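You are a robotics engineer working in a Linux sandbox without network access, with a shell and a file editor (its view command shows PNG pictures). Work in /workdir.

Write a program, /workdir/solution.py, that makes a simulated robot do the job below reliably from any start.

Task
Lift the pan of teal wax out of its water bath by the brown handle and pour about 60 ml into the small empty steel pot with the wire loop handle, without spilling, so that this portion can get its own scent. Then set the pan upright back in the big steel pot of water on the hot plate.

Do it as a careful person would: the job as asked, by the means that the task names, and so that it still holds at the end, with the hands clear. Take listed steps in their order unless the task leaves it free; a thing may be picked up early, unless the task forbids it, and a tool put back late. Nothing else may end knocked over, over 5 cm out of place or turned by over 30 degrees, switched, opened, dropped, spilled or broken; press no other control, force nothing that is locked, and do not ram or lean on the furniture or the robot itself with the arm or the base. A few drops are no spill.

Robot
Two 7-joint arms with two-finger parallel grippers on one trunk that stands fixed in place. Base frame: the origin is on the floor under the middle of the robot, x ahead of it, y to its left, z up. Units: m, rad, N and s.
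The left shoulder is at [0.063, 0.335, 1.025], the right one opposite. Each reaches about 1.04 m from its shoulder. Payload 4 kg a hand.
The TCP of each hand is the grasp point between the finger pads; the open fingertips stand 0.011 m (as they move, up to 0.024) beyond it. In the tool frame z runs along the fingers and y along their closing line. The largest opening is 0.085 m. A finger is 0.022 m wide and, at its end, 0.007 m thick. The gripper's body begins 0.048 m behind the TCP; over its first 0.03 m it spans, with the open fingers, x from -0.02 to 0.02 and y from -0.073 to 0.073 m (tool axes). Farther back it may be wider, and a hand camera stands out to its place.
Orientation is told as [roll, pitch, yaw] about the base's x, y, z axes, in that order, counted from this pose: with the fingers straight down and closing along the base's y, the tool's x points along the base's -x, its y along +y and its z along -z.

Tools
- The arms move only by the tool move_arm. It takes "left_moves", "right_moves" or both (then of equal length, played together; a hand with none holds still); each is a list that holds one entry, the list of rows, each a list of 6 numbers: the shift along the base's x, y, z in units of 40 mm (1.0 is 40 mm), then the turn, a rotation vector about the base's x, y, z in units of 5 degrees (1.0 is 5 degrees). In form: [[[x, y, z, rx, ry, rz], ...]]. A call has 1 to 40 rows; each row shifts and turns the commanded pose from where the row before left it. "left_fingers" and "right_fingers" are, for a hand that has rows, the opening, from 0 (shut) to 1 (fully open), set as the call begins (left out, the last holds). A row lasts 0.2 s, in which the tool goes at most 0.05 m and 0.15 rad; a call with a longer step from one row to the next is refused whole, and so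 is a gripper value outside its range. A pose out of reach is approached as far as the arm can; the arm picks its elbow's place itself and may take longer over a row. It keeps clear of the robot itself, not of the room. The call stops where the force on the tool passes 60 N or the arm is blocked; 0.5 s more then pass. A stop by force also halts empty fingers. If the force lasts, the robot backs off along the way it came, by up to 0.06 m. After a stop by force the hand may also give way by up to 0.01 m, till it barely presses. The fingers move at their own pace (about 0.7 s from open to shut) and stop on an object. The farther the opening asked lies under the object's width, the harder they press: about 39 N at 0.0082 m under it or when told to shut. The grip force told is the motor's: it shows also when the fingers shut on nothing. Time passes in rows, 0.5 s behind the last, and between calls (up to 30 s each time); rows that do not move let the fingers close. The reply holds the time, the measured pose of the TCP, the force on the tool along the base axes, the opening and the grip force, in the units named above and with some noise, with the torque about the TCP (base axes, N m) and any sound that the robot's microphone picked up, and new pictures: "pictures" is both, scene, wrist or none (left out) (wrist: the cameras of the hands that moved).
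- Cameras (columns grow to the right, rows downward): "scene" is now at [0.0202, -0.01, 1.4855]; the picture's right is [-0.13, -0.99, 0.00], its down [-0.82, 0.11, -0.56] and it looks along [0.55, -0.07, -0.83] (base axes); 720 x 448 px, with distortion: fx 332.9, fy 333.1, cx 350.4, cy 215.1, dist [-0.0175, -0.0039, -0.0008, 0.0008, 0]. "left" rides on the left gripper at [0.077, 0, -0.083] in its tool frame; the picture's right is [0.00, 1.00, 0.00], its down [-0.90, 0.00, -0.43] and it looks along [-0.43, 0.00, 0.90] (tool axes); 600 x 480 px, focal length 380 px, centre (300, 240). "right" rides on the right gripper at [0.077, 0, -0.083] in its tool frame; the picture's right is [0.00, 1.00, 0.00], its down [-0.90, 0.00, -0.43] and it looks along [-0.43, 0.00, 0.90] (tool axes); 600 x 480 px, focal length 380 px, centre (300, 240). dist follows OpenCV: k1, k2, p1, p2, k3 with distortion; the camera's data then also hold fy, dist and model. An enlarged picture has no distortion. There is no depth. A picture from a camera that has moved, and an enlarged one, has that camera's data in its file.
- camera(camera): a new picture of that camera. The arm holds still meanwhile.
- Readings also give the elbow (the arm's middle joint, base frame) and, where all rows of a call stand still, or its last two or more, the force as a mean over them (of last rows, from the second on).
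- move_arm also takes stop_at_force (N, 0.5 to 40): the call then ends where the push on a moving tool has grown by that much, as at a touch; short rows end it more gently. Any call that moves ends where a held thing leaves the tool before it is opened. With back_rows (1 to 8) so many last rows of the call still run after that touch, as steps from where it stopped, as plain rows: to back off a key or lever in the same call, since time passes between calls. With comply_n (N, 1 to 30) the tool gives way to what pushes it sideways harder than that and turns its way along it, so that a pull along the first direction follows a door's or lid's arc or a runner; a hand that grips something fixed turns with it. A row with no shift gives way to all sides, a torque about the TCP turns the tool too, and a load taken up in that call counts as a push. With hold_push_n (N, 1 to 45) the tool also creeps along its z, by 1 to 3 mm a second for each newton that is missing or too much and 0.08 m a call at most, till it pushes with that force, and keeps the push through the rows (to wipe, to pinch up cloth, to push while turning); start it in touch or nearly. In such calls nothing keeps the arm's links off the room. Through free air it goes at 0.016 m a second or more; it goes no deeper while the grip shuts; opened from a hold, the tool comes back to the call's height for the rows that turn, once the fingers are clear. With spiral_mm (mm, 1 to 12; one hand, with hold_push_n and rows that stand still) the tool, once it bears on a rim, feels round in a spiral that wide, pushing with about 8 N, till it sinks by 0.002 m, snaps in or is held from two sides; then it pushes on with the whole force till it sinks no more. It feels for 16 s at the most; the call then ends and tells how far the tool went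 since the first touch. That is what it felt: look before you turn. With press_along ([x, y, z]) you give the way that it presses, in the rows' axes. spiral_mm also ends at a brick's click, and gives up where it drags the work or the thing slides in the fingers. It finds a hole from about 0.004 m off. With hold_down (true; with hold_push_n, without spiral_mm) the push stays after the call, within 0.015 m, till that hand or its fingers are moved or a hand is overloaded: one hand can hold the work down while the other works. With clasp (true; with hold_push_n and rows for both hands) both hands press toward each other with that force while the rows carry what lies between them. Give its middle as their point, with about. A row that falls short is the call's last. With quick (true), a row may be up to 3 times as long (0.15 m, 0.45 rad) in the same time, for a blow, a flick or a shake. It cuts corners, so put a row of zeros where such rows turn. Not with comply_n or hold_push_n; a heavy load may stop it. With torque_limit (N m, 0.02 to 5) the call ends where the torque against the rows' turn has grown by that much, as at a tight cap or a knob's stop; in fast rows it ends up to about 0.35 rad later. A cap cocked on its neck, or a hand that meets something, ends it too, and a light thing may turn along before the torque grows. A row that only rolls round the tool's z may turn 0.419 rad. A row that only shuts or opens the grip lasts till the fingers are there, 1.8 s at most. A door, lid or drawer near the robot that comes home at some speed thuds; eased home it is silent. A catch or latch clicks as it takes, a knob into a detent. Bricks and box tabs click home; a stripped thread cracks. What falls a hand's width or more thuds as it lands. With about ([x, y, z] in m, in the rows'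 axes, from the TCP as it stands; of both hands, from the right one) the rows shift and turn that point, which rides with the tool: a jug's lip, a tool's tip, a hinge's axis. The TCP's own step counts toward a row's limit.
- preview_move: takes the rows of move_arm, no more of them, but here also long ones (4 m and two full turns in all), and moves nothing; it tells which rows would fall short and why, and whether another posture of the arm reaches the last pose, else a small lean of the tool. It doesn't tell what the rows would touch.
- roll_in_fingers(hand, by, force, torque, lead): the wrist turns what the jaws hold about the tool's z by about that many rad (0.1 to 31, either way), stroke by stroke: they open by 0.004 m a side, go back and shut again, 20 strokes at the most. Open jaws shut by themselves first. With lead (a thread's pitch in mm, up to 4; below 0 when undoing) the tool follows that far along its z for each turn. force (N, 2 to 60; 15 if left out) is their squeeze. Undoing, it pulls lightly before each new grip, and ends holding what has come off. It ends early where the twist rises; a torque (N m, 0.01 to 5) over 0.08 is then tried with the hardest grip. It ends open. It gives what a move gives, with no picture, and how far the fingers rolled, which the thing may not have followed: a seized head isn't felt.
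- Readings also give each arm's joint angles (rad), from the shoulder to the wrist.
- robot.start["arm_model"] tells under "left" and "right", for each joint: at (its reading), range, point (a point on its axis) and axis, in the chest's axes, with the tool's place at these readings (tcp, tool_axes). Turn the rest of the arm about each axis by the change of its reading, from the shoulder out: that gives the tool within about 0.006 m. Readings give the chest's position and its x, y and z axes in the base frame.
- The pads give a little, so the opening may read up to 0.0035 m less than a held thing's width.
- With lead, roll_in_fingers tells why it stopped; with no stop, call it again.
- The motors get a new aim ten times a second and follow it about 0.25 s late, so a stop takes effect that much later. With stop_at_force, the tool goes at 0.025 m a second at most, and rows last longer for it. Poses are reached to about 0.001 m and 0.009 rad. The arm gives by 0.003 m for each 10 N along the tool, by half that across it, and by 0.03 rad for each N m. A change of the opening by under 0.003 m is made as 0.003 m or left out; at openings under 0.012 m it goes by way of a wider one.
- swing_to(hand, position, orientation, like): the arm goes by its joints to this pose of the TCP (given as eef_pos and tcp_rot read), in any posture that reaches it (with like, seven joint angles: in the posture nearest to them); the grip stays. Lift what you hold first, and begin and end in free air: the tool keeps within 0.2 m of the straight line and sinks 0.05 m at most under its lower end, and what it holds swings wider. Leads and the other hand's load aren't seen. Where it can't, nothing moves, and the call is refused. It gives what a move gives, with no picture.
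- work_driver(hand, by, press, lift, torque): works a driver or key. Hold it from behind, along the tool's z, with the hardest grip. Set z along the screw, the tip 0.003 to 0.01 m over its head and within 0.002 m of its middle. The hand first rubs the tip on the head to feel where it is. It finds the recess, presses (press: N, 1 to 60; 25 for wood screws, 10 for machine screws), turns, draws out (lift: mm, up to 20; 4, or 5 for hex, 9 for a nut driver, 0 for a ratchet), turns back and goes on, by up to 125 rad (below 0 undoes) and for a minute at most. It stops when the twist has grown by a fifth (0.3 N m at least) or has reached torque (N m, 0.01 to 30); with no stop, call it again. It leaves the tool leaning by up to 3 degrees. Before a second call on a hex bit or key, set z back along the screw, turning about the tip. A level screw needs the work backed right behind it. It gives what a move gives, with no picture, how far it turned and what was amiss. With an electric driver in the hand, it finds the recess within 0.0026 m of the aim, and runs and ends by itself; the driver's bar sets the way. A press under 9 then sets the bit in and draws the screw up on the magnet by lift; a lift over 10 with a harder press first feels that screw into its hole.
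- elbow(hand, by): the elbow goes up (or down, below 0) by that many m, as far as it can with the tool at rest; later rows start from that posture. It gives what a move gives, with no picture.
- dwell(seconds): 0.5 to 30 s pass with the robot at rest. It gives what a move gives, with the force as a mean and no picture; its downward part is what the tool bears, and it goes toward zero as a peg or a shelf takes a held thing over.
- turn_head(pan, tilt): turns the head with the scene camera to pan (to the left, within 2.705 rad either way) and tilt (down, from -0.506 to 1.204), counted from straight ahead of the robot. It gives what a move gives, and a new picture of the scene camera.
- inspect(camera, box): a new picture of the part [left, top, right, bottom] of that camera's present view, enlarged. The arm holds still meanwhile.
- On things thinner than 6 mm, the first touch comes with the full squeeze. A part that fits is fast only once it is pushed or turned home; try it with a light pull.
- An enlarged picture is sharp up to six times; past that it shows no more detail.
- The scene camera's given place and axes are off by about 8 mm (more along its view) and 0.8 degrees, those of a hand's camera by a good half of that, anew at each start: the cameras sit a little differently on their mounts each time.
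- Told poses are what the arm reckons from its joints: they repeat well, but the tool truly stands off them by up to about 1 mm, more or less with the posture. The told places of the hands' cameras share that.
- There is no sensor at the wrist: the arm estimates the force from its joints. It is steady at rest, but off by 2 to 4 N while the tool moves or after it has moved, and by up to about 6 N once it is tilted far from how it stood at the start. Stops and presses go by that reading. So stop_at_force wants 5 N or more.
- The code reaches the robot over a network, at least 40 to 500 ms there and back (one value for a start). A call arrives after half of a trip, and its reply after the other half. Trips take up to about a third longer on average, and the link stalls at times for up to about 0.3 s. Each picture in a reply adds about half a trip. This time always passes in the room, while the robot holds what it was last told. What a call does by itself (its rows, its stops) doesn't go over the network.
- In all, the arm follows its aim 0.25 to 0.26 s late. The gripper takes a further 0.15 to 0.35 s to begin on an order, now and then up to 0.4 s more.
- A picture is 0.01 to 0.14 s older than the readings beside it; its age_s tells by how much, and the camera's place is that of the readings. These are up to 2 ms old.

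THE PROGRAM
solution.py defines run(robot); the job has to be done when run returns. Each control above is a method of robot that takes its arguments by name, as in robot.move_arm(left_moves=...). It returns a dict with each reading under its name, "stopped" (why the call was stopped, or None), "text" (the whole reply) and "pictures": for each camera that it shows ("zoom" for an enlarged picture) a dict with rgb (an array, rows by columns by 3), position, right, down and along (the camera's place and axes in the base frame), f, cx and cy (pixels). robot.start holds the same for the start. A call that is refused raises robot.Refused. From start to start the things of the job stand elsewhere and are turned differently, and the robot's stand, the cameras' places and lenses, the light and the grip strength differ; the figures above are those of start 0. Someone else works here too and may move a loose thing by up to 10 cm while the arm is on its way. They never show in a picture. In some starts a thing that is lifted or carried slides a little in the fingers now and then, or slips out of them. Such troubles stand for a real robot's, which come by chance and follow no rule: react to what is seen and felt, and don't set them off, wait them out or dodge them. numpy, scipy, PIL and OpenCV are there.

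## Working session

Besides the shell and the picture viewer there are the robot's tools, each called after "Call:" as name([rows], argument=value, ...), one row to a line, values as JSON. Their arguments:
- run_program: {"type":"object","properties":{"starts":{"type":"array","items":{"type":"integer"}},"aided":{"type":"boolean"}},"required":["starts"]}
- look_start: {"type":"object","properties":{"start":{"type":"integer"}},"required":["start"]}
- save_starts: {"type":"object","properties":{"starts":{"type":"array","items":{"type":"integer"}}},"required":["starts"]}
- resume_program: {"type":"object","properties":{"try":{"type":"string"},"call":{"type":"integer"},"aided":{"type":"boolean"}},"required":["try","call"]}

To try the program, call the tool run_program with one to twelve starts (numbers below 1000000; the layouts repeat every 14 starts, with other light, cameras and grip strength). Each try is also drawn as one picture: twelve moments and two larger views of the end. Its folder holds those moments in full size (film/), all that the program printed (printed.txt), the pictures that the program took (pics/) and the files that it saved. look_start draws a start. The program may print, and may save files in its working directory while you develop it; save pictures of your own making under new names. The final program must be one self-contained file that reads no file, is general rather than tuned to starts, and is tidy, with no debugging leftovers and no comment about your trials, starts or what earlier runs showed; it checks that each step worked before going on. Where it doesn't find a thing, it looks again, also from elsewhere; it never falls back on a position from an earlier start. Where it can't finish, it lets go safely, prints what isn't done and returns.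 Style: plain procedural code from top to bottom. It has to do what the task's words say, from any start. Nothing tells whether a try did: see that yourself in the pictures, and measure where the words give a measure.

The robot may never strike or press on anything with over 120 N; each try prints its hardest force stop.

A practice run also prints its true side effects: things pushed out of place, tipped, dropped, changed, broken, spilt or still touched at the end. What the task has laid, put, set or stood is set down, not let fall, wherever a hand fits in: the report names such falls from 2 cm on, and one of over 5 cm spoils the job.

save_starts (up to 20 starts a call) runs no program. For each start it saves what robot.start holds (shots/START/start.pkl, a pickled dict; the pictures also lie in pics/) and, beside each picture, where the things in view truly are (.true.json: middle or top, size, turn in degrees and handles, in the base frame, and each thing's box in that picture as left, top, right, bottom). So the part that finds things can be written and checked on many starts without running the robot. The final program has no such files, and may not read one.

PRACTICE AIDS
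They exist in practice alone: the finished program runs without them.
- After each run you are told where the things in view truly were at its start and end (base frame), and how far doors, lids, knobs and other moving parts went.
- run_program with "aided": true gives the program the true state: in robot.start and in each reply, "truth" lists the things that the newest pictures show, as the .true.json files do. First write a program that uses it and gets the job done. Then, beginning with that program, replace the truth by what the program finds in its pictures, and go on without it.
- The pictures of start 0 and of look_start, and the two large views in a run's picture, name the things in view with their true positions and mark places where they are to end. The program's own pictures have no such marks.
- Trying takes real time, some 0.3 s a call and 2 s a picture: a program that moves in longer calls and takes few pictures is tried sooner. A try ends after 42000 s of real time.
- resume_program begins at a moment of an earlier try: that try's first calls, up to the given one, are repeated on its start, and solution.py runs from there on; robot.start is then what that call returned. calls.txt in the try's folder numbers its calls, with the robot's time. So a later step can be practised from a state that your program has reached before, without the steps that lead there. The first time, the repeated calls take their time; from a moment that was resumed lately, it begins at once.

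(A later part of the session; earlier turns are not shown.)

```bash
cd /workdir; cat -n dev/main.py | sed -n 1,420p
```

```text
     1	"""Pour about 60 ml of wax from the pan in the water bath into the small steel pot.
     2	
     3	The left hand takes the handle with one pad above and one below, so that the pan cannot swing down
     4	between the pads. The right hand only carries the camera that measures. A pose is a pair (position, axes).
     5	The pan's pose has its origin in the middle of the rim, x toward the handle and z out of the opening.
     6	The dict job holds the latest readings and what has been found out so far.
     7	"""
     8	import cv2
     9	import numpy as np
    10	from scipy import ndimage
    11	from scipy.optimize import least_squares
    12	from scipy.spatial.transform import Rotation
    13	
    14	PORTION = 60.0              # ml
    15	LEEWAY = 8.0                # ml; a portion that lacks more than this is topped up
    16	
    17	# Inner walls as (depth under the rim, radius), and other sizes of the vessels, in m.
    18	PAN_WALL = np.array([(0, 0.0535), (0.030, 0.0518), (0.075, 0.0446), (0.078, 0.042)])
    19	POT_WALL = np.array([(0, 0.0445), (0.018, 0.0430), (0.033, 0.0399), (0.045, 0.0355), (0.0484, 0.030)])
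    20	PAN_RIM, PAN_LIP = PAN_WALL[0, 1], 0.0565
    21	POT_RINGS = (0.0445, 0.0500)
    22	BATH_RINGS = (0.0750, 0.0780, 0.0825)
    23	HANDLE_SPAN, HANDLE_TOP = (0.072, 0.155), 0.008
    24	POT_UNDER_PAN = 0.099       # the small pot's rim lies this far under the rim of the pan in its bath
    25	BATH_UNDER_PAN = 0.008
    26	
    27	GRIP_AT = 0.118             # from the pan's middle along the handle
    28	GRIP_PITCH = np.radians(4)  # keeps the wrist above the things beside the bath
    29	LIFT = 0.15
    30	EYE_HEIGHT = 0.35           # of the measuring camera over the rim of the pan in its bath
    31	SEAT_OFFSET = 0.009         # the pan stands off the bath's middle so that the fingers clear its rim
    32	RUN_UP = np.radians(8)      # a pour begins this far before the tilt at which the wax reaches the lip
    33	OVER_LIP = 31.0             # ml that still stand above the lip when the pour of a whole portion is cut
    34	
    35	UP = np.array([0.0, 0.0, 1.0])
    36	FINGERS_DOWN = np.diag([-1.0, 1.0, -1.0])
    37	LEFT_SHOULDER = np.array([0.063, 0.335, 1.025])
    38	CAMERA_AT, CAMERA_LOOKS = np.array([0.077, 0.0, -0.083]), np.array([-0.43, 0.0, 0.90])
    39	HEAD_VIEWS = [(0.1, 0.75), (-0.1, 1.0), (0.6, 0.8), (-0.6, 0.8)]
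    40	HAND_VIEWS = [(0.45, -0.1, 1.0), (0.8, -0.1, 1.0), (0.8, 0.25, 1.0)]
    41	
    42	
    43	def dbg(*a): print(*a, file=open("dbg.txt", "a"))  #DBG
    44	class Trouble(Exception):
    45	    """A step did not work."""
    46	
    47	
    48	class Dropped(Trouble):
    49	    """The pan is no longer in the hand."""
    50	
    51	
    52	# ---------------------------------------------------------------- geometry
    53	
    54	def unit(v):
    55	    return v / np.linalg.norm(v, axis=-1, keepdims=True)
    56	
    57	
    58	def turn(vector):
    59	    return Rotation.from_rotvec(vector).as_matrix()
    60	
    61	
    62	def turn_between(a, b):
    63	    return Rotation.from_matrix(b @ a.T).as_rotvec()
    64	
    65	
    66	def level_direction(angle):
    67	    return np.array([np.cos(angle), np.sin(angle), 0.0])
    68	
    69	
    70	def bearing(v):
    71	    return np.arctan2(v[1], v[0])
    72	
    73	
    74	def chain(a, b):
    75	    return a[0] + a[1] @ b[0], a[1] @ b[1]
    76	
    77	
    78	def inverse(a):
    79	    return -a[1].T @ a[0], a[1].T
    80	
    81	
    82	def blend(a, b, s):
    83	    return a[0] + s * (b[0] - a[0]), turn(s * turn_between(a[1], b[1])) @ a[1]
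    84	
    85	
    86	def raised(a, height):
    87	    return a[0] + height * UP, a[1]
    88	
    89	
    90	def axes_from(normal, toward):
    91	    x = unit(toward - normal * (toward @ normal))
    92	    return np.column_stack([x, np.cross(normal, x), normal])
    93	
    94	
    95	def slanted_tool(heading, slant):
    96	    """Tool axes with the fingers pointing to this heading and down by slant, the camera on top."""
    97	    z = level_direction(heading) * np.cos(slant) - UP * np.sin(slant)
    98	    x = level_direction(heading) * np.sin(slant) + UP * np.cos(slant)
    99	    return np.column_stack([x, np.cross(z, x), z])
   100	
   101	
   102	def level_tool(heading, pitch):
   103	    """Tool axes with the fingers pointing to this heading, one above the other, the camera on their left."""
   104	    return slanted_tool(heading, pitch) @ turn(-np.pi / 2 * UP)
   105	
   106	
   107	def circle(centre, radius, normal=UP, count=180):
   108	    angle = np.linspace(0, 2 * np.pi, count, endpoint=False)[:, None]
   109	    x, y, _ = axes_from(normal, np.array([1.0, 0.0, 0.0])).T
   110	    return centre + radius * (np.cos(angle) * x + np.sin(angle) * y)
   111	
   112	
   113	# ---------------------------------------------------------------- volumes
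   114	
   115	def volume_under(wall, depth, tilt=0.0):
   116	    """Millilitres under a level surface that meets the wall's low side at this depth."""
   117	    step = 0.0001
   118	    d = np.arange(step / 2, wall[-1, 0], step)
   119	    radius = np.interp(d, *wall.T)
   120	    edge = np.interp(depth, *wall.T) - (d - depth) / np.tan(max(tilt, 1e-6))
   121	    t = np.clip(edge / radius, -1, 1)
   122	    return 1e6 * step * np.sum(radius ** 2 * (np.arccos(t) - t * np.sqrt(1 - t ** 2)))
   123	
   124	
   125	def tilt_that_keeps(millilitres):
   126	    tilts = np.radians(np.arange(75, 5, -1.0))
   127	    return np.interp(millilitres, [volume_under(PAN_WALL, 0, t) for t in tilts], tilts)
   128	
   129	
   130	# ---------------------------------------------------------------- pictures
   131	
   132	def pinhole(pic, mount=np.eye(3)):
   133	    """The picture without distortion, its axes corrected by the turn of the camera on its mount."""
   134	    rgb = np.asarray(pic["rgb"])
   135	    if "dist" in pic:
   136	        told = np.array([[pic["f"], 0, pic["cx"]], [0, pic["fy"], pic["cy"]], [0, 0, 1]])
   137	        square = np.array([[pic["f"], 0, pic["cx"]], [0, pic["f"], pic["cy"]], [0, 0, 1]])
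   138	        rgb = cv2.undistort(rgb, told, np.asarray(pic["dist"], float), None, square)
   139	    axes = Rotation.from_matrix(np.column_stack([pic["right"], pic["down"], pic["along"]])).as_matrix()
   140	    clear = np.pad(np.ones(np.array(rgb.shape[:2]) - 6, np.float32), 3)
   141	    return {"rgb": rgb.astype(np.float32), "eye": np.asarray(pic["position"], float), "axes": axes @ mount,
   142	            "f": pic["f"], "middle": np.array([pic["cx"], pic["cy"]]), "clear": clear}
   143	
   144	
   145	def project(pic, points):
   146	    local = (points - pic["eye"]) @ pic["axes"]
   147	    return pic["middle"] + pic["f"] * local[..., :2] / np.maximum(local[..., 2:], 1e-3)
   148	
   149	
   150	def rays(pic, pixels):
   151	    flat = (pixels - pic["middle"]) / pic["f"]
   152	    return np.concatenate([flat, np.ones_like(flat[..., :1])], -1) @ pic["axes"].T
   153	
   154	
   155	def off_middle(pic, directions, centre, normal=UP):
   156	    """How far from centre these lines of sight cross its plane."""
   157	    reach = ((centre - pic["eye"]) @ normal) / (directions @ normal)
   158	    return np.linalg.norm(pic["eye"] + directions * reach[..., None] - centre, axis=-1)
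   159	
   160	
   161	def sample(image, pixels):
   162	    pixels = np.clip(pixels, -9, 9999).astype(np.float32)
   163	    return cv2.remap(image, pixels[..., 0], pixels[..., 1], cv2.INTER_LINEAR, borderMode=cv2.BORDER_REPLICATE)
   164	
   165	
   166	def in_picture(pic, pixels):
   167	    return sample(pic["clear"], pixels) > 0.99
   168	
   169	
   170	def past_pan(pic, pan):
   171	    """The picture with all that the held pan and the fingers hide marked as unseen."""
   172	    bowl = np.r_[circle(np.zeros(3), PAN_LIP + 0.002), circle(-0.081 * UP, 0.048)]
   173	    fingers = np.array([(x, y, z) for x, y in ((0.05, 0.012), (0.2, 0.03))
   174	                        for y in (-y, y) for z in (-0.03, 0.04)])
   175	    clear = pic["clear"].copy()
   176	    for shape in (bowl, fingers):
   177	        pixels = project(pic, pan[0] + shape @ pan[1].T)
   178	        cv2.fillConvexPoly(clear, cv2.convexHull(pixels.round().astype(np.int32)), 0.0)
   179	    return dict(pic, clear=clear)
   180	
   181	
   182	def look(robot, job):
   183	    """A new picture of the right camera, with what the held pan hides marked as unseen."""
   184	    job["view"] = pinhole(robot.camera(camera="right")["pictures"]["right"], job["mount"])
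   185	    return job["view"] if job["grip"] is None else past_pan(job["view"], held_pan(job))
   186	
   187	
   188	def look_closely(robot, job, points):
   189	    """An enlarged picture of the part of the right camera's present view that holds these points."""
   190	    size = np.array(job["view"]["rgb"].shape[1::-1])
   191	    pixels = project(job["view"], points)
   192	    low, high = pixels.min(0), pixels.max(0)
   193	    half = size * np.clip(((high - low) / size).max(), 1 / 6, 1) / 2
   194	    middle = np.clip((low + high) / 2, half, size - half)
   195	    box = [int(round(v)) for v in np.r_[middle - half, middle + half]]
   196	    return pinhole(robot.inspect(camera="right", box=box)["pictures"]["zoom"], job["mount"])
   197	
   198	
   199	def balanced(rgb):
   200	    """The colours with the cast of the camera taken out, judged by the nearly grey parts."""
   201	    rgb = cv2.GaussianBlur(rgb, (0, 0), 1.0)
   202	    grey = rgb.mean(-1)
   203	    plain = (np.ptp(rgb, axis=-1) < 0.22 * grey) & (grey > 60) & (grey < 235)
   204	    if plain.sum() < 500:
   205	        return rgb
   206	    return rgb / np.median(rgb[plain] / grey[plain, None], axis=0)
   207	
   208	
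   209	def tealness(rgb):
   210	    red, green, blue = np.moveaxis(balanced(rgb), -1, 0)
   211	    return (np.minimum(green, blue) - red) / (np.maximum(green, blue) + 10)
   212	
   213	
   214	def brownness(rgb):
   215	    red, green, blue = np.moveaxis(balanced(rgb), -1, 0)
   216	    excess = red - green
   217	    hue = (green - blue) / np.maximum(excess, 1)
   218	    return ((excess > 0.22 * red + 3) & (excess < 0.7 * red) & (hue > -0.2) & (hue < 0.5)).astype(np.float32)
   219	
   220	
   221	def rim_points(pic, image, ring, search, sign):
   222	    """The strongest outward edge of image within search pixels of each point of the ring."""
   223	    pixels = project(pic, ring)
   224	    along = np.roll(pixels, -1, 0) - np.roll(pixels, 1, 0)
   225	    across = unit(along[:, ::-1] * [1, -1])
   226	    across *= np.sign(np.sum(across * (pixels - pixels.mean(0)), 1))[:, None]
   227	    offsets = np.arange(-search - 3, search + 3.01, 0.25)
   228	    grid = pixels[:, None] + offsets[:, None] * across[:, None]
   229	    slope = ndimage.gaussian_filter1d(sample(image, grid), 4, axis=1, order=1)[:, 12:-12]
   230	    best = (sign * slope if sign else np.abs(slope)).argmax(1)
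   231	    good = in_picture(pic, grid).all(1) & (best > 0) & (best < slope.shape[1] - 1)
   232	    return grid[np.arange(len(ring)), best + 12][good]
   233	
   234	
   235	def fit_teal_rim(pic, centre, normal, radius, search, may_tilt):
   236	    """Fit the edge between a teal inside and its steel rim. Gives middle, normal and the share that fits."""
   237	    teal = np.clip(tealness(pic["rgb"]), 0, 0.22)
   238	    red = np.log(pic["rgb"][..., 0] + 60)
   239	    per_metre = pic["f"] / np.linalg.norm(centre - pic["eye"])
   240	    x, y, _ = axes_from(normal, np.array([1.0, 0.0, 0.0])).T
   241	    first, state, share = normal, np.r_[centre, 0, 0], 0.0
   242	    for image, width in ((-teal, search), (-teal, search / 3), (red, 0.0012), (red, 0.0008)):
   243	        ring = circle(centre, radius, normal)
   244	        directions = rays(pic, rim_points(pic, image, ring, max(2.0, width * per_metre), 1))
   245	        if len(directions) < 30:
   246	            return centre, normal, 0.0
   247	
   248	        def misfit(s):
   249	            tilted = unit(first + s[3] * x + s[4] * y)
   250	            return np.r_[off_middle(pic, directions, s[:3], tilted) - radius, s[3:] * (1e-4 if may_tilt else 10)]
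   251	
   252	        fit = least_squares(misfit, state, loss="cauchy", f_scale=max(width / 8, 0.00015), x_scale=0.01)
   253	        state = fit.x
   254	        centre, normal = state[:3], unit(first + state[3] * x + state[4] * y)
   255	        share = np.sum(np.abs(fit.fun[:-2]) < max(0.0005, 1 / per_metre)) / len(ring)
   256	    return centre, normal, share
   257	
   258	
   259	def pan_candidates(pic):
   260	    """Rough middles of dark teal blobs, the largest first, taken to be as wide as the pan."""
   261	    teal = tealness(pic["rgb"])
   262	    bright = pic["rgb"].max(-1)
   263	    mask = ((teal > 0.16) & (bright < np.percentile(bright, 85))).astype(np.uint8)
   264	    mask = cv2.morphologyEx(mask, cv2.MORPH_OPEN, np.ones((3, 3), np.uint8))
   265	    outlines = cv2.findContours(mask, cv2.RETR_EXTERNAL, cv2.CHAIN_APPROX_NONE)[0]
   266	    middles = []
   267	    for outline in sorted(outlines, key=cv2.contourArea, reverse=True)[:3]:
   268	        if cv2.contourArea(outline) < 300:
   269	            break
   270	        directions = rays(pic, outline[:, 0].astype(float))
   271	        flat = (directions[:, :2] / np.maximum(-directions[:, 2:], 0.05)).astype(np.float32)
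   272	        middle, spread = cv2.minEnclosingCircle(flat * 1000)
   273	        middles.append(pic["eye"] + np.r_[middle, -1000] * PAN_RIM / spread)
   274	    return middles
   275	
   276	
   277	def handle_direction(pic, centre):
   278	    """The bearing of the brown handle from the pan's middle, or None."""
   279	    angles = np.radians(np.arange(0, 360, 0.5))
   280	    reach = np.linspace(*HANDLE_SPAN, 30)
   281	    spokes = np.stack([np.cos(angles), np.sin(angles), 0 * angles], -1)
   282	    pixels = project(pic, centre + HANDLE_TOP * UP + reach[:, None, None] * spokes)
   283	    cover = (sample(brownness(pic["rgb"]), pixels) * in_picture(pic, pixels)).mean(0)
   284	    bar = ndimage.uniform_filter1d(cover, 11, mode="wrap")
   285	    score = bar - np.maximum(np.roll(bar, 30), np.roll(bar, -30))
   286	    best = score.argmax()
   287	    if score[best] < 0.4:
   288	        return None
   289	    near = np.arange(-24, 25)
   290	    return angles[best] + np.radians(0.5) * np.average(near, weights=cover[(best + near) % len(cover)])
   291	
   292	
   293	def pan_in(pic, guesses=()):
   294	    """The pose of the standing pan in this picture, or None."""
   295	    for guess in [*guesses, *pan_candidates(pic)]:
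   296	        centre, _, share = fit_teal_rim(pic, guess, UP, PAN_RIM, 0.01, False)
   297	        handle = handle_direction(pic, centre) if share > 0.6 else None
   298	        if handle is not None:
   299	            return centre, turn(UP * handle)
   300	    return None
   301	
   302	
   303	def find_rings(pic, near, within, radii, cell, least_seen):
   304	    """The few places level with near about which edges best follow circles of these radii, as (place, score)."""
   305	    margin = max(radii) + 4 * cell
   306	    offsets = np.arange(-within - margin, within + margin, cell)
   307	    places = near + np.stack(np.meshgrid(offsets, offsets, [0.0], indexing="ij"), -1)[:, :, 0]
   308	    pixels = project(pic, places)
   309	    per_cell = cell * pic["f"] / np.linalg.norm(near - pic["eye"])
   310	    grey = cv2.GaussianBlur(pic["rgb"].mean(-1), (0, 0), max(0.6, 0.4 * per_cell))
   311	    gx, gy = np.gradient(np.log(sample(grey, pixels) + 20))
   312	    seen = in_picture(pic, pixels).astype(np.float32)
   313	    weight = seen / (gx ** 2 + gy ** 2 + 0.02 ** 2)
   314	    k = np.arange(-int(margin / cell), int(margin / cell) + 1) * cell
   315	    kx, ky = np.meshgrid(k, k, indexing="ij")
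   316	    band = sum(np.exp(-0.5 * ((np.hypot(kx, ky) - radius) / (0.6 * cell)) ** 2) for radius in radii)
   317	    band /= band.sum()
   318	    twice = 2 * np.arctan2(ky, kx)
   319	    score = (cv2.filter2D((gx ** 2 - gy ** 2) * weight, -1, band * np.cos(twice))
   320	             + cv2.filter2D(2 * gx * gy * weight, -1, band * np.sin(twice)))
   321	    score /= np.maximum(cv2.filter2D(seen, -1, band), least_seen)
   322	    score *= np.abs(places - near).max(-1) <= within
   323	    rings = []
   324	    for _ in range(4):
   325	        at = np.unravel_index(score.argmax(), score.shape)
   326	        rings.append((places[at], score[at]))
   327	        score = score * (np.linalg.norm(places - places[at], axis=-1) > 0.03)
   328	    return rings
   329	
   330	
   331	def darker_inside(pic, centre):
   332	    """Whether a rim like the small pot's is dark within, as steel is and paper is not."""
   333	    shades = []
   334	    for radii in ((0.02, 0.03, 0.038), (0.06, 0.07, 0.08)):
   335	        pixels = project(pic, np.array([circle(centre, radius) for radius in radii]))
   336	        seen = in_picture(pic, pixels)
   337	        if seen.sum() < 20:
   338	            return False
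   339	        shades.append(sample(pic["rgb"].mean(-1), pixels)[seen])
   340	    return np.median(shades[0]) < 0.6 * np.percentile(shades[1], 75)
   341	
   342	
   343	def pot_in(pic, near, within, cell=0.002):
   344	    """The middle of the small pot's rim in this picture, or None."""
   345	    for centre, score in find_rings(pic, near, within, POT_RINGS, cell, 0.8):
   346	        dbg("   ring", centre.round(4), round(float(score), 2), darker_inside(pic, centre))  #DBG
   347	        if score > 0.5 and darker_inside(pic, centre):
   348	            return centre
   349	    return None
   350	
   351	
   352	def bath_in(pic, near, within):
   353	    """The middle of the big pot's rim in this picture, or None."""
   354	    centre, score = find_rings(pic, near, within, BATH_RINGS, 0.001, 0.5)[0]
   355	    dbg("   bath", centre.round(4), round(float(score), 2))  #DBG
   356	    return centre if score > 0.45 else None
   357	
   358	
   359	def wax_depth(pic, centre, normal, wall, between):
   360	    """How far under the rim the level wax meets the far wall, or None.
   361	
   362	    It is the first edge on the way down the wall; the stronger ones under it are reflections.
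   363	    An edge from teal to grey does not count: that is where a film of wax on the steel ends.
   364	    """
   365	    depths = np.arange(*between, 0.0001)
   366	    x, y, _ = axes_from(normal, centre - pic["eye"]).T
   367	    angles = np.linspace(-1, 1, 160)[:, None]
   368	    spokes = np.cos(angles) * x + np.sin(angles) * y
   369	    under_rim = depths[:, None] + np.interp(depths, *wall.T)[:, None] * spokes[:, 2] / normal[2]
   370	    points = centre - under_rim[..., None] * normal + np.interp(under_rim, *wall.T)[..., None] * spokes
   371	    pixels = project(pic, points)
   372	    seen = in_picture(pic, pixels) & (off_middle(pic, points - pic["eye"], centre, normal) < wall[0, 1] - 0.002)
   373	    colours = np.log(sample(cv2.GaussianBlur(pic["rgb"], (0, 0), 0.8), pixels) + 8)
   374	    per_mm = 10 * ndimage.gaussian_filter(colours, (4, 2, 0), order=(1, 0, 0), mode="nearest")
   375	    greyer = per_mm[..., 0] - per_mm[..., 1:].mean(-1)
   376	    change, greyer = (
   377	        ndimage.gaussian_filter1d([np.median(row[ok]) if ok.sum() > 30 else 0.0 for row, ok in zip(rows, seen)], 2)
   378	        for rows in (np.linalg.norm(per_mm, axis=-1), greyer))
   379	    change[ndimage.maximum_filter1d(greyer - 0.5 * change, 7) > 0.02] = 0
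   380	    peaks = (change == ndimage.maximum_filter1d(change, 15)) & (change > 0.08)
   381	    peaks &= change > 0.45 * ndimage.maximum_filter1d(change, 61)
   382	    return depths[peaks.argmax()] if peaks.any() else None
   383	
   384	
   385	# ---------------------------------------------------------------- motion
   386	
   387	def tool_pose(job, hand="left"):
   388	    axes = Rotation.from_euler("xyz", job["reading"][hand + "_tcp_rot"]).as_matrix() @ FINGERS_DOWN
   389	    return np.array(job["reading"][hand + "_eef_pos"], float), axes
   390	
   391	
   392	def held_pan(job):
   393	    return chain(tool_pose(job), job["grip"])
   394	
   395	
   396	def close_to(a, b, distance=0.012, angle=0.08):
   397	    return np.linalg.norm(a[0] - b[0]) < distance and np.linalg.norm(turn_between(a[1], b[1])) < angle
   398	
   399	
   400	def row_count(a, b, step, spin):
   401	    """Rows for an eased move from a to b whose longest row is about step m and spin rad."""
   402	    most = max(np.linalg.norm(b[0] - a[0]) / step, np.linalg.norm(turn_between(a[1], b[1])) / spin)
   403	    return max(3, int(np.ceil(most * np.pi / 2)))
   404	
   405	
   406	def easing(count):
   407	    return 0.5 - 0.5 * np.cos(np.pi * np.arange(1, count + 1) / count)
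   408	
   409	
   410	def play(robot, job, hand, poses, **options):
   411	    """Lead the tool through these poses, one a row. Tells whether it got to the last without a stop."""
   412	    poses = [tool_pose(job, hand), *poses]
   413	    rows = [np.r_[(b[0] - a[0]) / 0.04, turn_between(a[1], b[1]) / np.radians(5)].tolist()
   414	            for a, b in zip(poses, poses[1:])]
   415	    for first in range(0, len(rows), 40):
   416	        job["reading"] = robot.move_arm(**{hand + "_moves": [rows[first:first + 40]]}, **options)
   417	        if job["reading"]["stopped"]:
   418	            dbg("   stopped", job["reading"]["stopped"])  #DBG
   419	            return False
   420	    return close_to(tool_pose(job, hand), poses[-1])
```

```bash
cd /workdir; cat -n dev/main.py | sed -n '421,$p'
```

```text
   421	
   422	
   423	def reach(robot, job, hand, goal, step=0.045, **options):
   424	    start = tool_pose(job, hand)
   425	    poses = [blend(start, goal, s) for s in easing(row_count(start, goal, step, 0.14))]
   426	    return play(robot, job, hand, poses, **options)
   427	
   428	
   429	def move_hand(robot, job, hand, goal, step=0.045):
   430	    if not reach(robot, job, hand, goal, step):
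   431	        raise Trouble(f"the {hand} hand did not get to its place")
   432	
   433	
   434	def set_fingers(robot, job, opening):
   435	    job["reading"] = robot.move_arm(left_moves=[[[0.0] * 6] * 6], left_fingers=opening)
   436	
   437	
   438	def lead_pan(robot, job, poses, **options):
   439	    """Lead the held pan through these poses. job["grip"] is the pan's pose in the tool's frame."""
   440	    arrived = play(robot, job, "left", [chain(pose, inverse(job["grip"])) for pose in poses], **options)
   441	    r = job["reading"]  #DBG
   442	    if abs(r["left_width"] - job["width"]) > 0.0004 or r["left_grip_force"] < 20: dbg("   LOOSE", r["t"], r["left_width"], r["left_grip_force"])  #DBG
   443	    if job["reading"]["left_width"] > job["width"] + 0.001:
   444	        set_fingers(robot, job, 0.0)
   445	    if job["reading"]["left_width"] < 0.005:
   446	        job["grip"] = None
   447	        raise Dropped("the pan slipped out of the fingers")
   448	    return arrived
   449	
   450	
   451	def bring(robot, job, goal, step=0.03, **options):
   452	    start, tool_goal = held_pan(job), chain(goal, inverse(job["grip"]))
   453	    count = max(row_count(start, goal, step, 0.07), row_count(tool_pose(job), tool_goal, step, 0.07))
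   454	    return lead_pan(robot, job, [blend(start, goal, s) for s in easing(count)], **options)
   455	
   456	
   457	def carry(robot, job, goal, step=0.03):
   458	    if not bring(robot, job, goal, step):
   459	        raise Trouble("the pan did not get to its place")
   460	
   461	
   462	def carried(job, pose):
   463	    """The pan upright at the height for carrying, over this pose."""
   464	    return np.r_[pose[0][:2], job["pan"][0][2] + LIFT], axes_from(UP, pose[1][:, 0])
   465	
   466	
   467	def seat_pose(job):
   468	    centre, axes = job["pan"]
   469	    return np.r_[job["bath"][:2], centre[2]] + SEAT_OFFSET * axes[:, 0], axes
   470	
   471	
   472	def grasp_pose(pan):
   473	    return chain(pan, (np.array([GRIP_AT, 0, 0.009]), level_tool(np.pi, GRIP_PITCH)))
   474	
   475	
   476	def drawn_back(tool):
   477	    return chain(tool, (-0.08 * UP, np.eye(3)))
   478	
   479	
   480	def pouring_pose(pot, tilt, lift=0.0):
   481	    """The pan tilted with its lip over the pot's middle, its foot just above the level of the pot's rim.
   482	
   483	    The fingers point to the right of the arm's reach, which keeps the wrist bent and the pan beside the pot;
   484	    less so for a far pot. The lip lies a little to their right.
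   485	    """
   486	    distance = np.linalg.norm((pot - LEFT_SHOULDER)[:2])
   487	    heading = bearing(pot - LEFT_SHOULDER) - np.interp(distance, [0.76, 0.9, 1.0], np.radians([60, 32, 19]))
   488	    flow = level_direction(heading - np.interp(distance, [0.9, 1.0], np.radians([15, 32])))
   489	    tipped = turn(np.cross(UP, flow) * tilt)
   490	    foot = 0.078 * np.cos(tilt) - 0.012 * np.sin(tilt)
   491	    lip = pot + (foot + 0.008 + lift) * UP
   492	    return lip - PAN_LIP * tipped @ flow, tipped @ turn(UP * (heading + np.pi))
   493	
   494	
   495	def park_hands(robot, job):
   496	    """Both hands high and aside, the elbows up, so that the head sees the work."""
   497	    for hand, place, axes, posture in (
   498	            ("right", [0.42, -0.33, 1.28], slanted_tool(0.8, 0.7), [-0.4, -0.15, 0.2, 1.6, -0.8, 1.6, 1.4]),
   499	            ("left", [0.45, 0.27, 1.24], level_tool(-0.96, 0.44), [-0.4, -0.05, 0.2, 1.9, -1.1, 1.5, 0.2])):
   500	        angles = Rotation.from_matrix(axes @ FINGERS_DOWN).as_euler("xyz").tolist()
   501	        job["reading"] = robot.swing_to(hand=hand, position=place, orientation=angles, like=posture)
   502	        if not close_to(tool_pose(job, hand), (place, axes)):
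   503	            raise Trouble(f"the {hand} hand did not get out of the way")
   504	
   505	
   506	def watch(robot, job, point, heading=55):
   507	    """Aim the right camera at the point from above the carried pan, more steeply when the point is near."""
   508	    axes = slanted_tool(np.radians(heading), np.interp(point[0], [0.45, 0.75], np.radians([35, 22])))
   509	    along = axes @ CAMERA_LOOKS
   510	    eye = point + along * (job["eye height"] - point[2]) / along[2]
   511	    goal = eye - axes @ CAMERA_AT, axes
   512	    if not close_to(tool_pose(job, "right"), goal):
   513	        move_hand(robot, job, "right", goal)
   514	    return look(robot, job)
   515	
   516	
   517	# ---------------------------------------------------------------- finding and measuring
   518	
   519	def views_of_the_work(robot, job):
   520	    for pan, tilt in HEAD_VIEWS:
   521	        yield pinhole(robot.turn_head(pan=pan, tilt=tilt)["pictures"]["scene"])
   522	    for point in HAND_VIEWS:
   523	        yield watch(robot, job, np.array(point))
   524	
   525	
   526	def search_pan(robot, job):
   527	    """A rough pose of the standing pan."""
   528	    for pic in views_of_the_work(robot, job):
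   529	        pan = pan_in(pic)
   530	        if pan is not None:
   531	            return pan
   532	    raise Trouble("the pan of teal wax is not to be seen standing")
   533	
   534	
   535	def search_pot(robot, job):
   536	    """A rough place of the small pot."""
   537	    for pic in views_of_the_work(robot, job):
   538	        pot = pot_in(pic, np.array([0.75, 0.1, job["pan"][0][2] - POT_UNDER_PAN]), 0.45)
   539	        if pot is not None:
   540	            return pot
   541	    raise Trouble("the small steel pot is not to be seen")
   542	
   543	
   544	def locate_pan(robot, job):
   545	    """Measure the standing pan with the right camera. Gives its pose and the normal of its rim."""
   546	    rough = job["pan"]
   547	    for _ in range(4):
   548	        pan = pan_in(watch(robot, job, rough[0] + 0.07 * UP), [rough[0]])
   549	        if pan is not None and np.linalg.norm(pan[0] - rough[0]) < 0.05:
   550	            pic = look_closely(robot, job, circle(pan[0], PAN_LIP + 0.008))
   551	            centre, normal, share = fit_teal_rim(pic, pan[0], UP, PAN_RIM, 0.008, True)
   552	            dbg("   standing", centre.round(4), normal.round(4), round(share, 2), round(np.degrees(bearing(pan[1][:, 0])), 1), wax_depth(pic, centre, normal, PAN_WALL, (0.017, 0.068)))  #DBG
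   553	            if share > 0.6 and np.linalg.norm(centre - pan[0]) < 0.008:
   554	                return (centre, pan[1]), normal
   555	        rough = pan or search_pan(robot, job)
   556	    raise Trouble("the pan is not to be seen from close by")
   557	
   558	
   559	def level_camera(robot, job):
   560	    """The standing pan's rim is level, which tells how the right camera sits on its mount."""
   561	    (centre, axes), normal = locate_pan(robot, job)
   562	    if normal[2] < np.cos(0.06):
   563	        raise Trouble("the pan does not stand upright")
   564	    view, error = job["view"], np.cross(normal, UP)
   565	    job["mount"] = turn(view["axes"].T @ error)
   566	    job["pan"] = view["eye"] + turn(error) @ (centre - view["eye"]), axes
   567	
   568	
   569	def locate_pot(robot, job):
   570	    """Aim the right camera at the small pot and take its place from there."""
   571	    pot = np.r_[job["pot"][:2], job["pan"][0][2] - POT_UNDER_PAN]
   572	    for heading in (55, 55, 35, 70):
   573	        seen = pot_in(watch(robot, job, pot + 0.08 * UP, heading), pot, 0.16)
   574	        if seen is not None and np.linalg.norm(seen - pot) < 0.06:
   575	            job["pot"] = seen
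   576	            return
   577	        pot = search_pot(robot, job) if seen is None else seen
   578	    raise Trouble("the small pot is not to be seen from close by")
   579	
   580	
   581	def locate_bath(robot, job):
   582	    """Aim the right camera at the big pot and take its place from there."""
   583	    for heading in (55, 40, 70):
   584	        view = watch(robot, job, job["bath"] + 0.08 * UP, heading)
   585	        bath = bath_in(view, job["bath"], 0.13)
   586	        if bath is not None:
   587	            job["bath"] = bath
   588	            return
   589	    raise Trouble("the big pot is not to be seen")
   590	
   591	
   592	def see_grip(robot, job):
   593	    """Look how the pan sits in the fingers now. Gives the picture."""
   594	    tool, pan = tool_pose(job), held_pan(job)
   595	    for margin in (0.02, 0.09):
   596	        pic = look_closely(robot, job, circle(pan[0], PAN_LIP + margin, pan[1][:, 2]))
   597	        for guess in [pan[0], *pan_candidates(pic)]:
   598	            centre, normal, share = fit_teal_rim(pic, guess, pan[1][:, 2], PAN_RIM, 0.015, True)
   599	            if share > 0.6 and np.linalg.norm(centre - pan[0]) < 0.08:
   600	                job["grip"] = chain(inverse(tool), (centre, axes_from(normal, tool[0] - centre)))
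   601	                dbg("   grip", job["reading"]["t"], ((centre - pan[0]) * 1000).round(1), np.degrees(turn_between(pan[1], held_pan(job)[1])).round(1), round(share, 2), (job["grip"][0] * 1000).round(1))  #DBG
   602	                return pic
   603	    raise Trouble("the pan is not to be seen in the hand")
   604	
   605	
   606	def measure_fill(robot, job):
   607	    """Millilitres in the held pan once the wax is still, from two pictures that agree."""
   608	    job["reading"] = robot.dwell(seconds=1.5)
   609	    fills = []
   610	    for _ in range(5):
   611	        pic = see_grip(robot, job)
   612	        centre, axes = held_pan(job)
   613	        depth = wax_depth(pic, centre, axes[:, 2], PAN_WALL, (0.017, 0.068))
   614	        dbg("      depth", depth, "el", round(np.degrees(np.arcsin(unit(pic["eye"] - centre)[2]))))  #DBG
   615	        if depth is not None:
   616	            fills.append(volume_under(PAN_WALL, depth))
   617	        if len(fills) > 1 and abs(fills[-1] - fills[-2]) < 4:
   618	            return np.mean(fills[-2:])
   619	    raise Trouble("the level of the wax in the pan is not to be seen")
   620	
   621	
   622	def measure_pot(robot, job):
   623	    """Millilitres in the small pot, or None if their level is not to be seen."""
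   624	    pic = look_closely(robot, job, circle(job["pot"], POT_RINGS[1] + 0.012))
   625	    centre, _, share = fit_teal_rim(pic, job["pot"], UP, POT_RINGS[0], 0.006, False)
   626	    depth = wax_depth(pic, centre, UP, POT_WALL, (0.018, 0.047)) if share > 0.5 else None
   627	    dbg("   pot", centre.round(4), round(share, 2), depth)  #DBG
   628	    return depth and volume_under(POT_WALL, depth)
   629	
   630	
   631	# ---------------------------------------------------------------- the steps of the job
   632	
   633	def let_go(robot, job):
   634	    """Open the fingers in two steps, draw them off the handle and rise."""
   635	    job["grip"] = None
   636	    set_fingers(robot, job, 0.4)
   637	    set_fingers(robot, job, 1.0)
   638	    move_hand(robot, job, "left", drawn_back(tool_pose(job)), step=0.02)
   639	    move_hand(robot, job, "left", raised(tool_pose(job), 0.08))
   640	
   641	
   642	def close_on_handle(robot, job):
   643	    """Come from behind along the handle and shut the fingers. Tells whether they have it."""
   644	    pan = job["pan"]
   645	    behind = drawn_back(grasp_pose(pan))
   646	    move_hand(robot, job, "left", raised(behind, 0.08))
   647	    move_hand(robot, job, "left", behind, step=0.03)
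   648	    again = pan_in(look(robot, job), [pan[0]])
   649	    if again is None or not close_to(again, pan, 0.006, 0.04):
   650	        move_hand(robot, job, "left", raised(behind, 0.08))
   651	        return False
   652	    if reach(robot, job, "left", grasp_pose(pan), step=0.02, stop_at_force=10):
   653	        expected = chain(inverse(tool_pose(job)), pan)
   654	        set_fingers(robot, job, 0.0)
   655	        job["width"] = job["reading"]["left_width"]
   656	        dbg("   shut", job["width"], job["reading"]["left_grip_force"])  #DBG
   657	        if 0.009 < job["width"] < 0.018:
   658	            job["grip"] = expected
   659	            see_grip(robot, job)
   660	            if close_to(job["grip"], expected, 0.02, 0.2):
   661	                return True
   662	    let_go(robot, job)
   663	    return False
   664	
   665	
   666	def take_pan(robot, job):
   667	    """Take the pan by its handle and lift it straight out of the bath."""
   668	    for _ in range(4):
   669	        job["pan"], _ = locate_pan(robot, job)
   670	        job["bath"] = bath_in(job["view"], job["pan"][0] - BATH_UNDER_PAN * UP, 0.03)
   671	        if job["bath"] is None:
   672	            raise Trouble("the pan does not stand in its bath")
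   673	        if close_on_handle(robot, job):
   674	            break
   675	    else:
   676	        raise Trouble("the handle could not be grasped")
   677	    carry(robot, job, raised(seat_pose(job), 0.025), step=0.01)
   678	    see_grip(robot, job)
   679	    carry(robot, job, raised(seat_pose(job), LIFT))
   680	    see_grip(robot, job)
   681	    pic = see_grip(robot, job); c, a = held_pan(job); dbg("      lifted depth", wax_depth(pic, c, a[:, 2], PAN_WALL, (0.017, 0.068)))  #DBG
   682	
   683	
   684	def tip_pan(robot, job, fill, amount):
   685	    """Pour this amount in one brisk go, since a slow pour runs down the pan's outside.
   686	
   687	    Tells whether it did; it does not if the pot is no longer under the lip.
   688	    """
   689	    first = tilt_that_keeps(fill) - RUN_UP
   690	    last = tilt_that_keeps(fill - amount - OVER_LIP * (amount / PORTION) ** 0.3)
   691	    carry(robot, job, pouring_pose(job["pot"], first, lift=0.012))
   692	    see_grip(robot, job)
   693	    pic = past_pan(look_closely(robot, job, circle(job["pot"], 0.09)), held_pan(job))
   694	    pot = pot_in(pic, job["pot"], 0.015, cell=0.001)
   695	    if pot is None:
   696	        return False
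   697	    dbg("   tilts", np.degrees([first, last]).round(2), "fill", round(fill, 1), "amount", round(amount, 1))  #DBG
   698	    carry(robot, job, pouring_pose(pot, first))
   699	    tilts = np.r_[first + (last - first) * easing(10), [last] * 7, last + (first - last) * easing(5), [first] * 10]
   700	    lead_pan(robot, job, [pouring_pose(pot, tilt) for tilt in tilts])
   701	    return True
   702	
   703	
   704	def pour_portion(robot, job):
   705	    """Pour until the portion is in the pot, judged by what the pan has lost and what the pot shows."""
   706	    tipped = False
   707	    for _ in range(6):
   708	        locate_pot(robot, job)
   709	        carry(robot, job, carried(job, pouring_pose(job["pot"], 0.5)))
   710	        fill = measure_fill(robot, job)
   711	        job["poured"] = job.setdefault("first fill", fill) - fill
   712	        if tipped:
   713	            shown = measure_pot(robot, job)
   714	            dbg("   RESULT lost", round(job["poured"], 1), "shown", shown and round(shown, 1))  #DBG
   715	            look_closely(robot, job, circle(job["pot"], 0.15))  #DBG
   716	            if shown is not None and abs(shown - job["poured"]) > 20:
   717	                raise Trouble(f"the pan has lost {job['poured']:.0f} ml, but the pot shows {shown:.0f} ml")
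   718	        if job["poured"] > PORTION - LEEWAY:
   719	            return
   720	        tipped |= tip_pan(robot, job, fill, PORTION - job["poured"])
   721	        see_grip(robot, job)
   722	        carry(robot, job, carried(job, held_pan(job)))
   723	    raise Trouble("the portion could not be poured")
   724	
   725	
   726	def set_pan_back(robot, job):
   727	    """Lower the pan into the bath until it stands, and let go."""
   728	    for _ in range(3):
   729	        carry(robot, job, carried(job, held_pan(job)))
   730	        locate_bath(robot, job)
   731	        carry(robot, job, raised(seat_pose(job), LIFT))
   732	        see_grip(robot, job)
   733	        bath = bath_in(look(robot, job), job["bath"], 0.01)
   734	        if bath is None:
   735	            continue
   736	        centre, axes = seat_pose(job)
   737	        seat = centre, axes @ turn([0, -GRIP_PITCH, 0])
   738	        carry(robot, job, raised(seat, 0.1))
   739	        see_grip(robot, job)
   740	        if bring(robot, job, raised(seat, 0.015), stop_at_force=10):
   741	            see_grip(robot, job)
   742	            bring(robot, job, raised(seat, -0.004), stop_at_force=6)
   743	        dbg("   down", ((held_pan(job)[0] - centre) * 1000).round(1), job["reading"]["left_force"])  #DBG
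   744	        if held_pan(job)[0][2] < centre[2] + 0.01:
   745	            let_go(robot, job)
   746	            return
   747	    raise Trouble("the pan could not be set back into the bath")
   748	
   749	
   750	def check_result(robot, job):
   751	    pan, normal = locate_pan(robot, job)
   752	    bath = bath_in(job["view"], job["bath"], 0.13)
   753	    if bath is None or np.linalg.norm(pan[0] - BATH_UNDER_PAN * UP - bath) > 0.028 or normal[2] < np.cos(0.1):
   754	        raise Trouble("the pan does not stand upright in the bath")
   755	    if job["poured"] < PORTION - LEEWAY:
   756	        raise Trouble("the portion is short")
   757	
   758	
   759	def run(robot):
   760	    job = {"reading": robot.start, "mount": np.eye(3), "eye height": 1.4, "grip": None, "poured": 0.0}
   761	    try:
   762	        park_hands(robot, job)
   763	        job["pan"] = search_pan(robot, job)
   764	        job["pot"] = search_pot(robot, job)
   765	        job["eye height"] = job["pan"][0][2] + EYE_HEIGHT
   766	        level_camera(robot, job)
   767	        robot.turn_head(pan=0.35, tilt=0.75)  #DBG
   768	        for _ in range(3):
   769	            try:
   770	                take_pan(robot, job)
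   771	                pour_portion(robot, job)
   772	                set_pan_back(robot, job)
   773	            except Dropped as trouble:
   774	                print(f"Trouble: {trouble}.")
   775	                let_go(robot, job)
   776	            if job["poured"] > PORTION - LEEWAY:
   777	                break
   778	        check_result(robot, job)
   779	        park_hands(robot, job)
   780	        print(f"Poured about {job['poured']:.0f} ml; the pan is back in its bath.")
   781	    except (Trouble, robot.Refused) as trouble:
   782	        print(f"Not done: {trouble}. About {job['poured']:.0f} ml have been poured.")
   783	        import traceback; traceback.print_exc()  #DBG
   784	        if job["grip"] is not None:
   785	            set_pan_back(robot, job)
```

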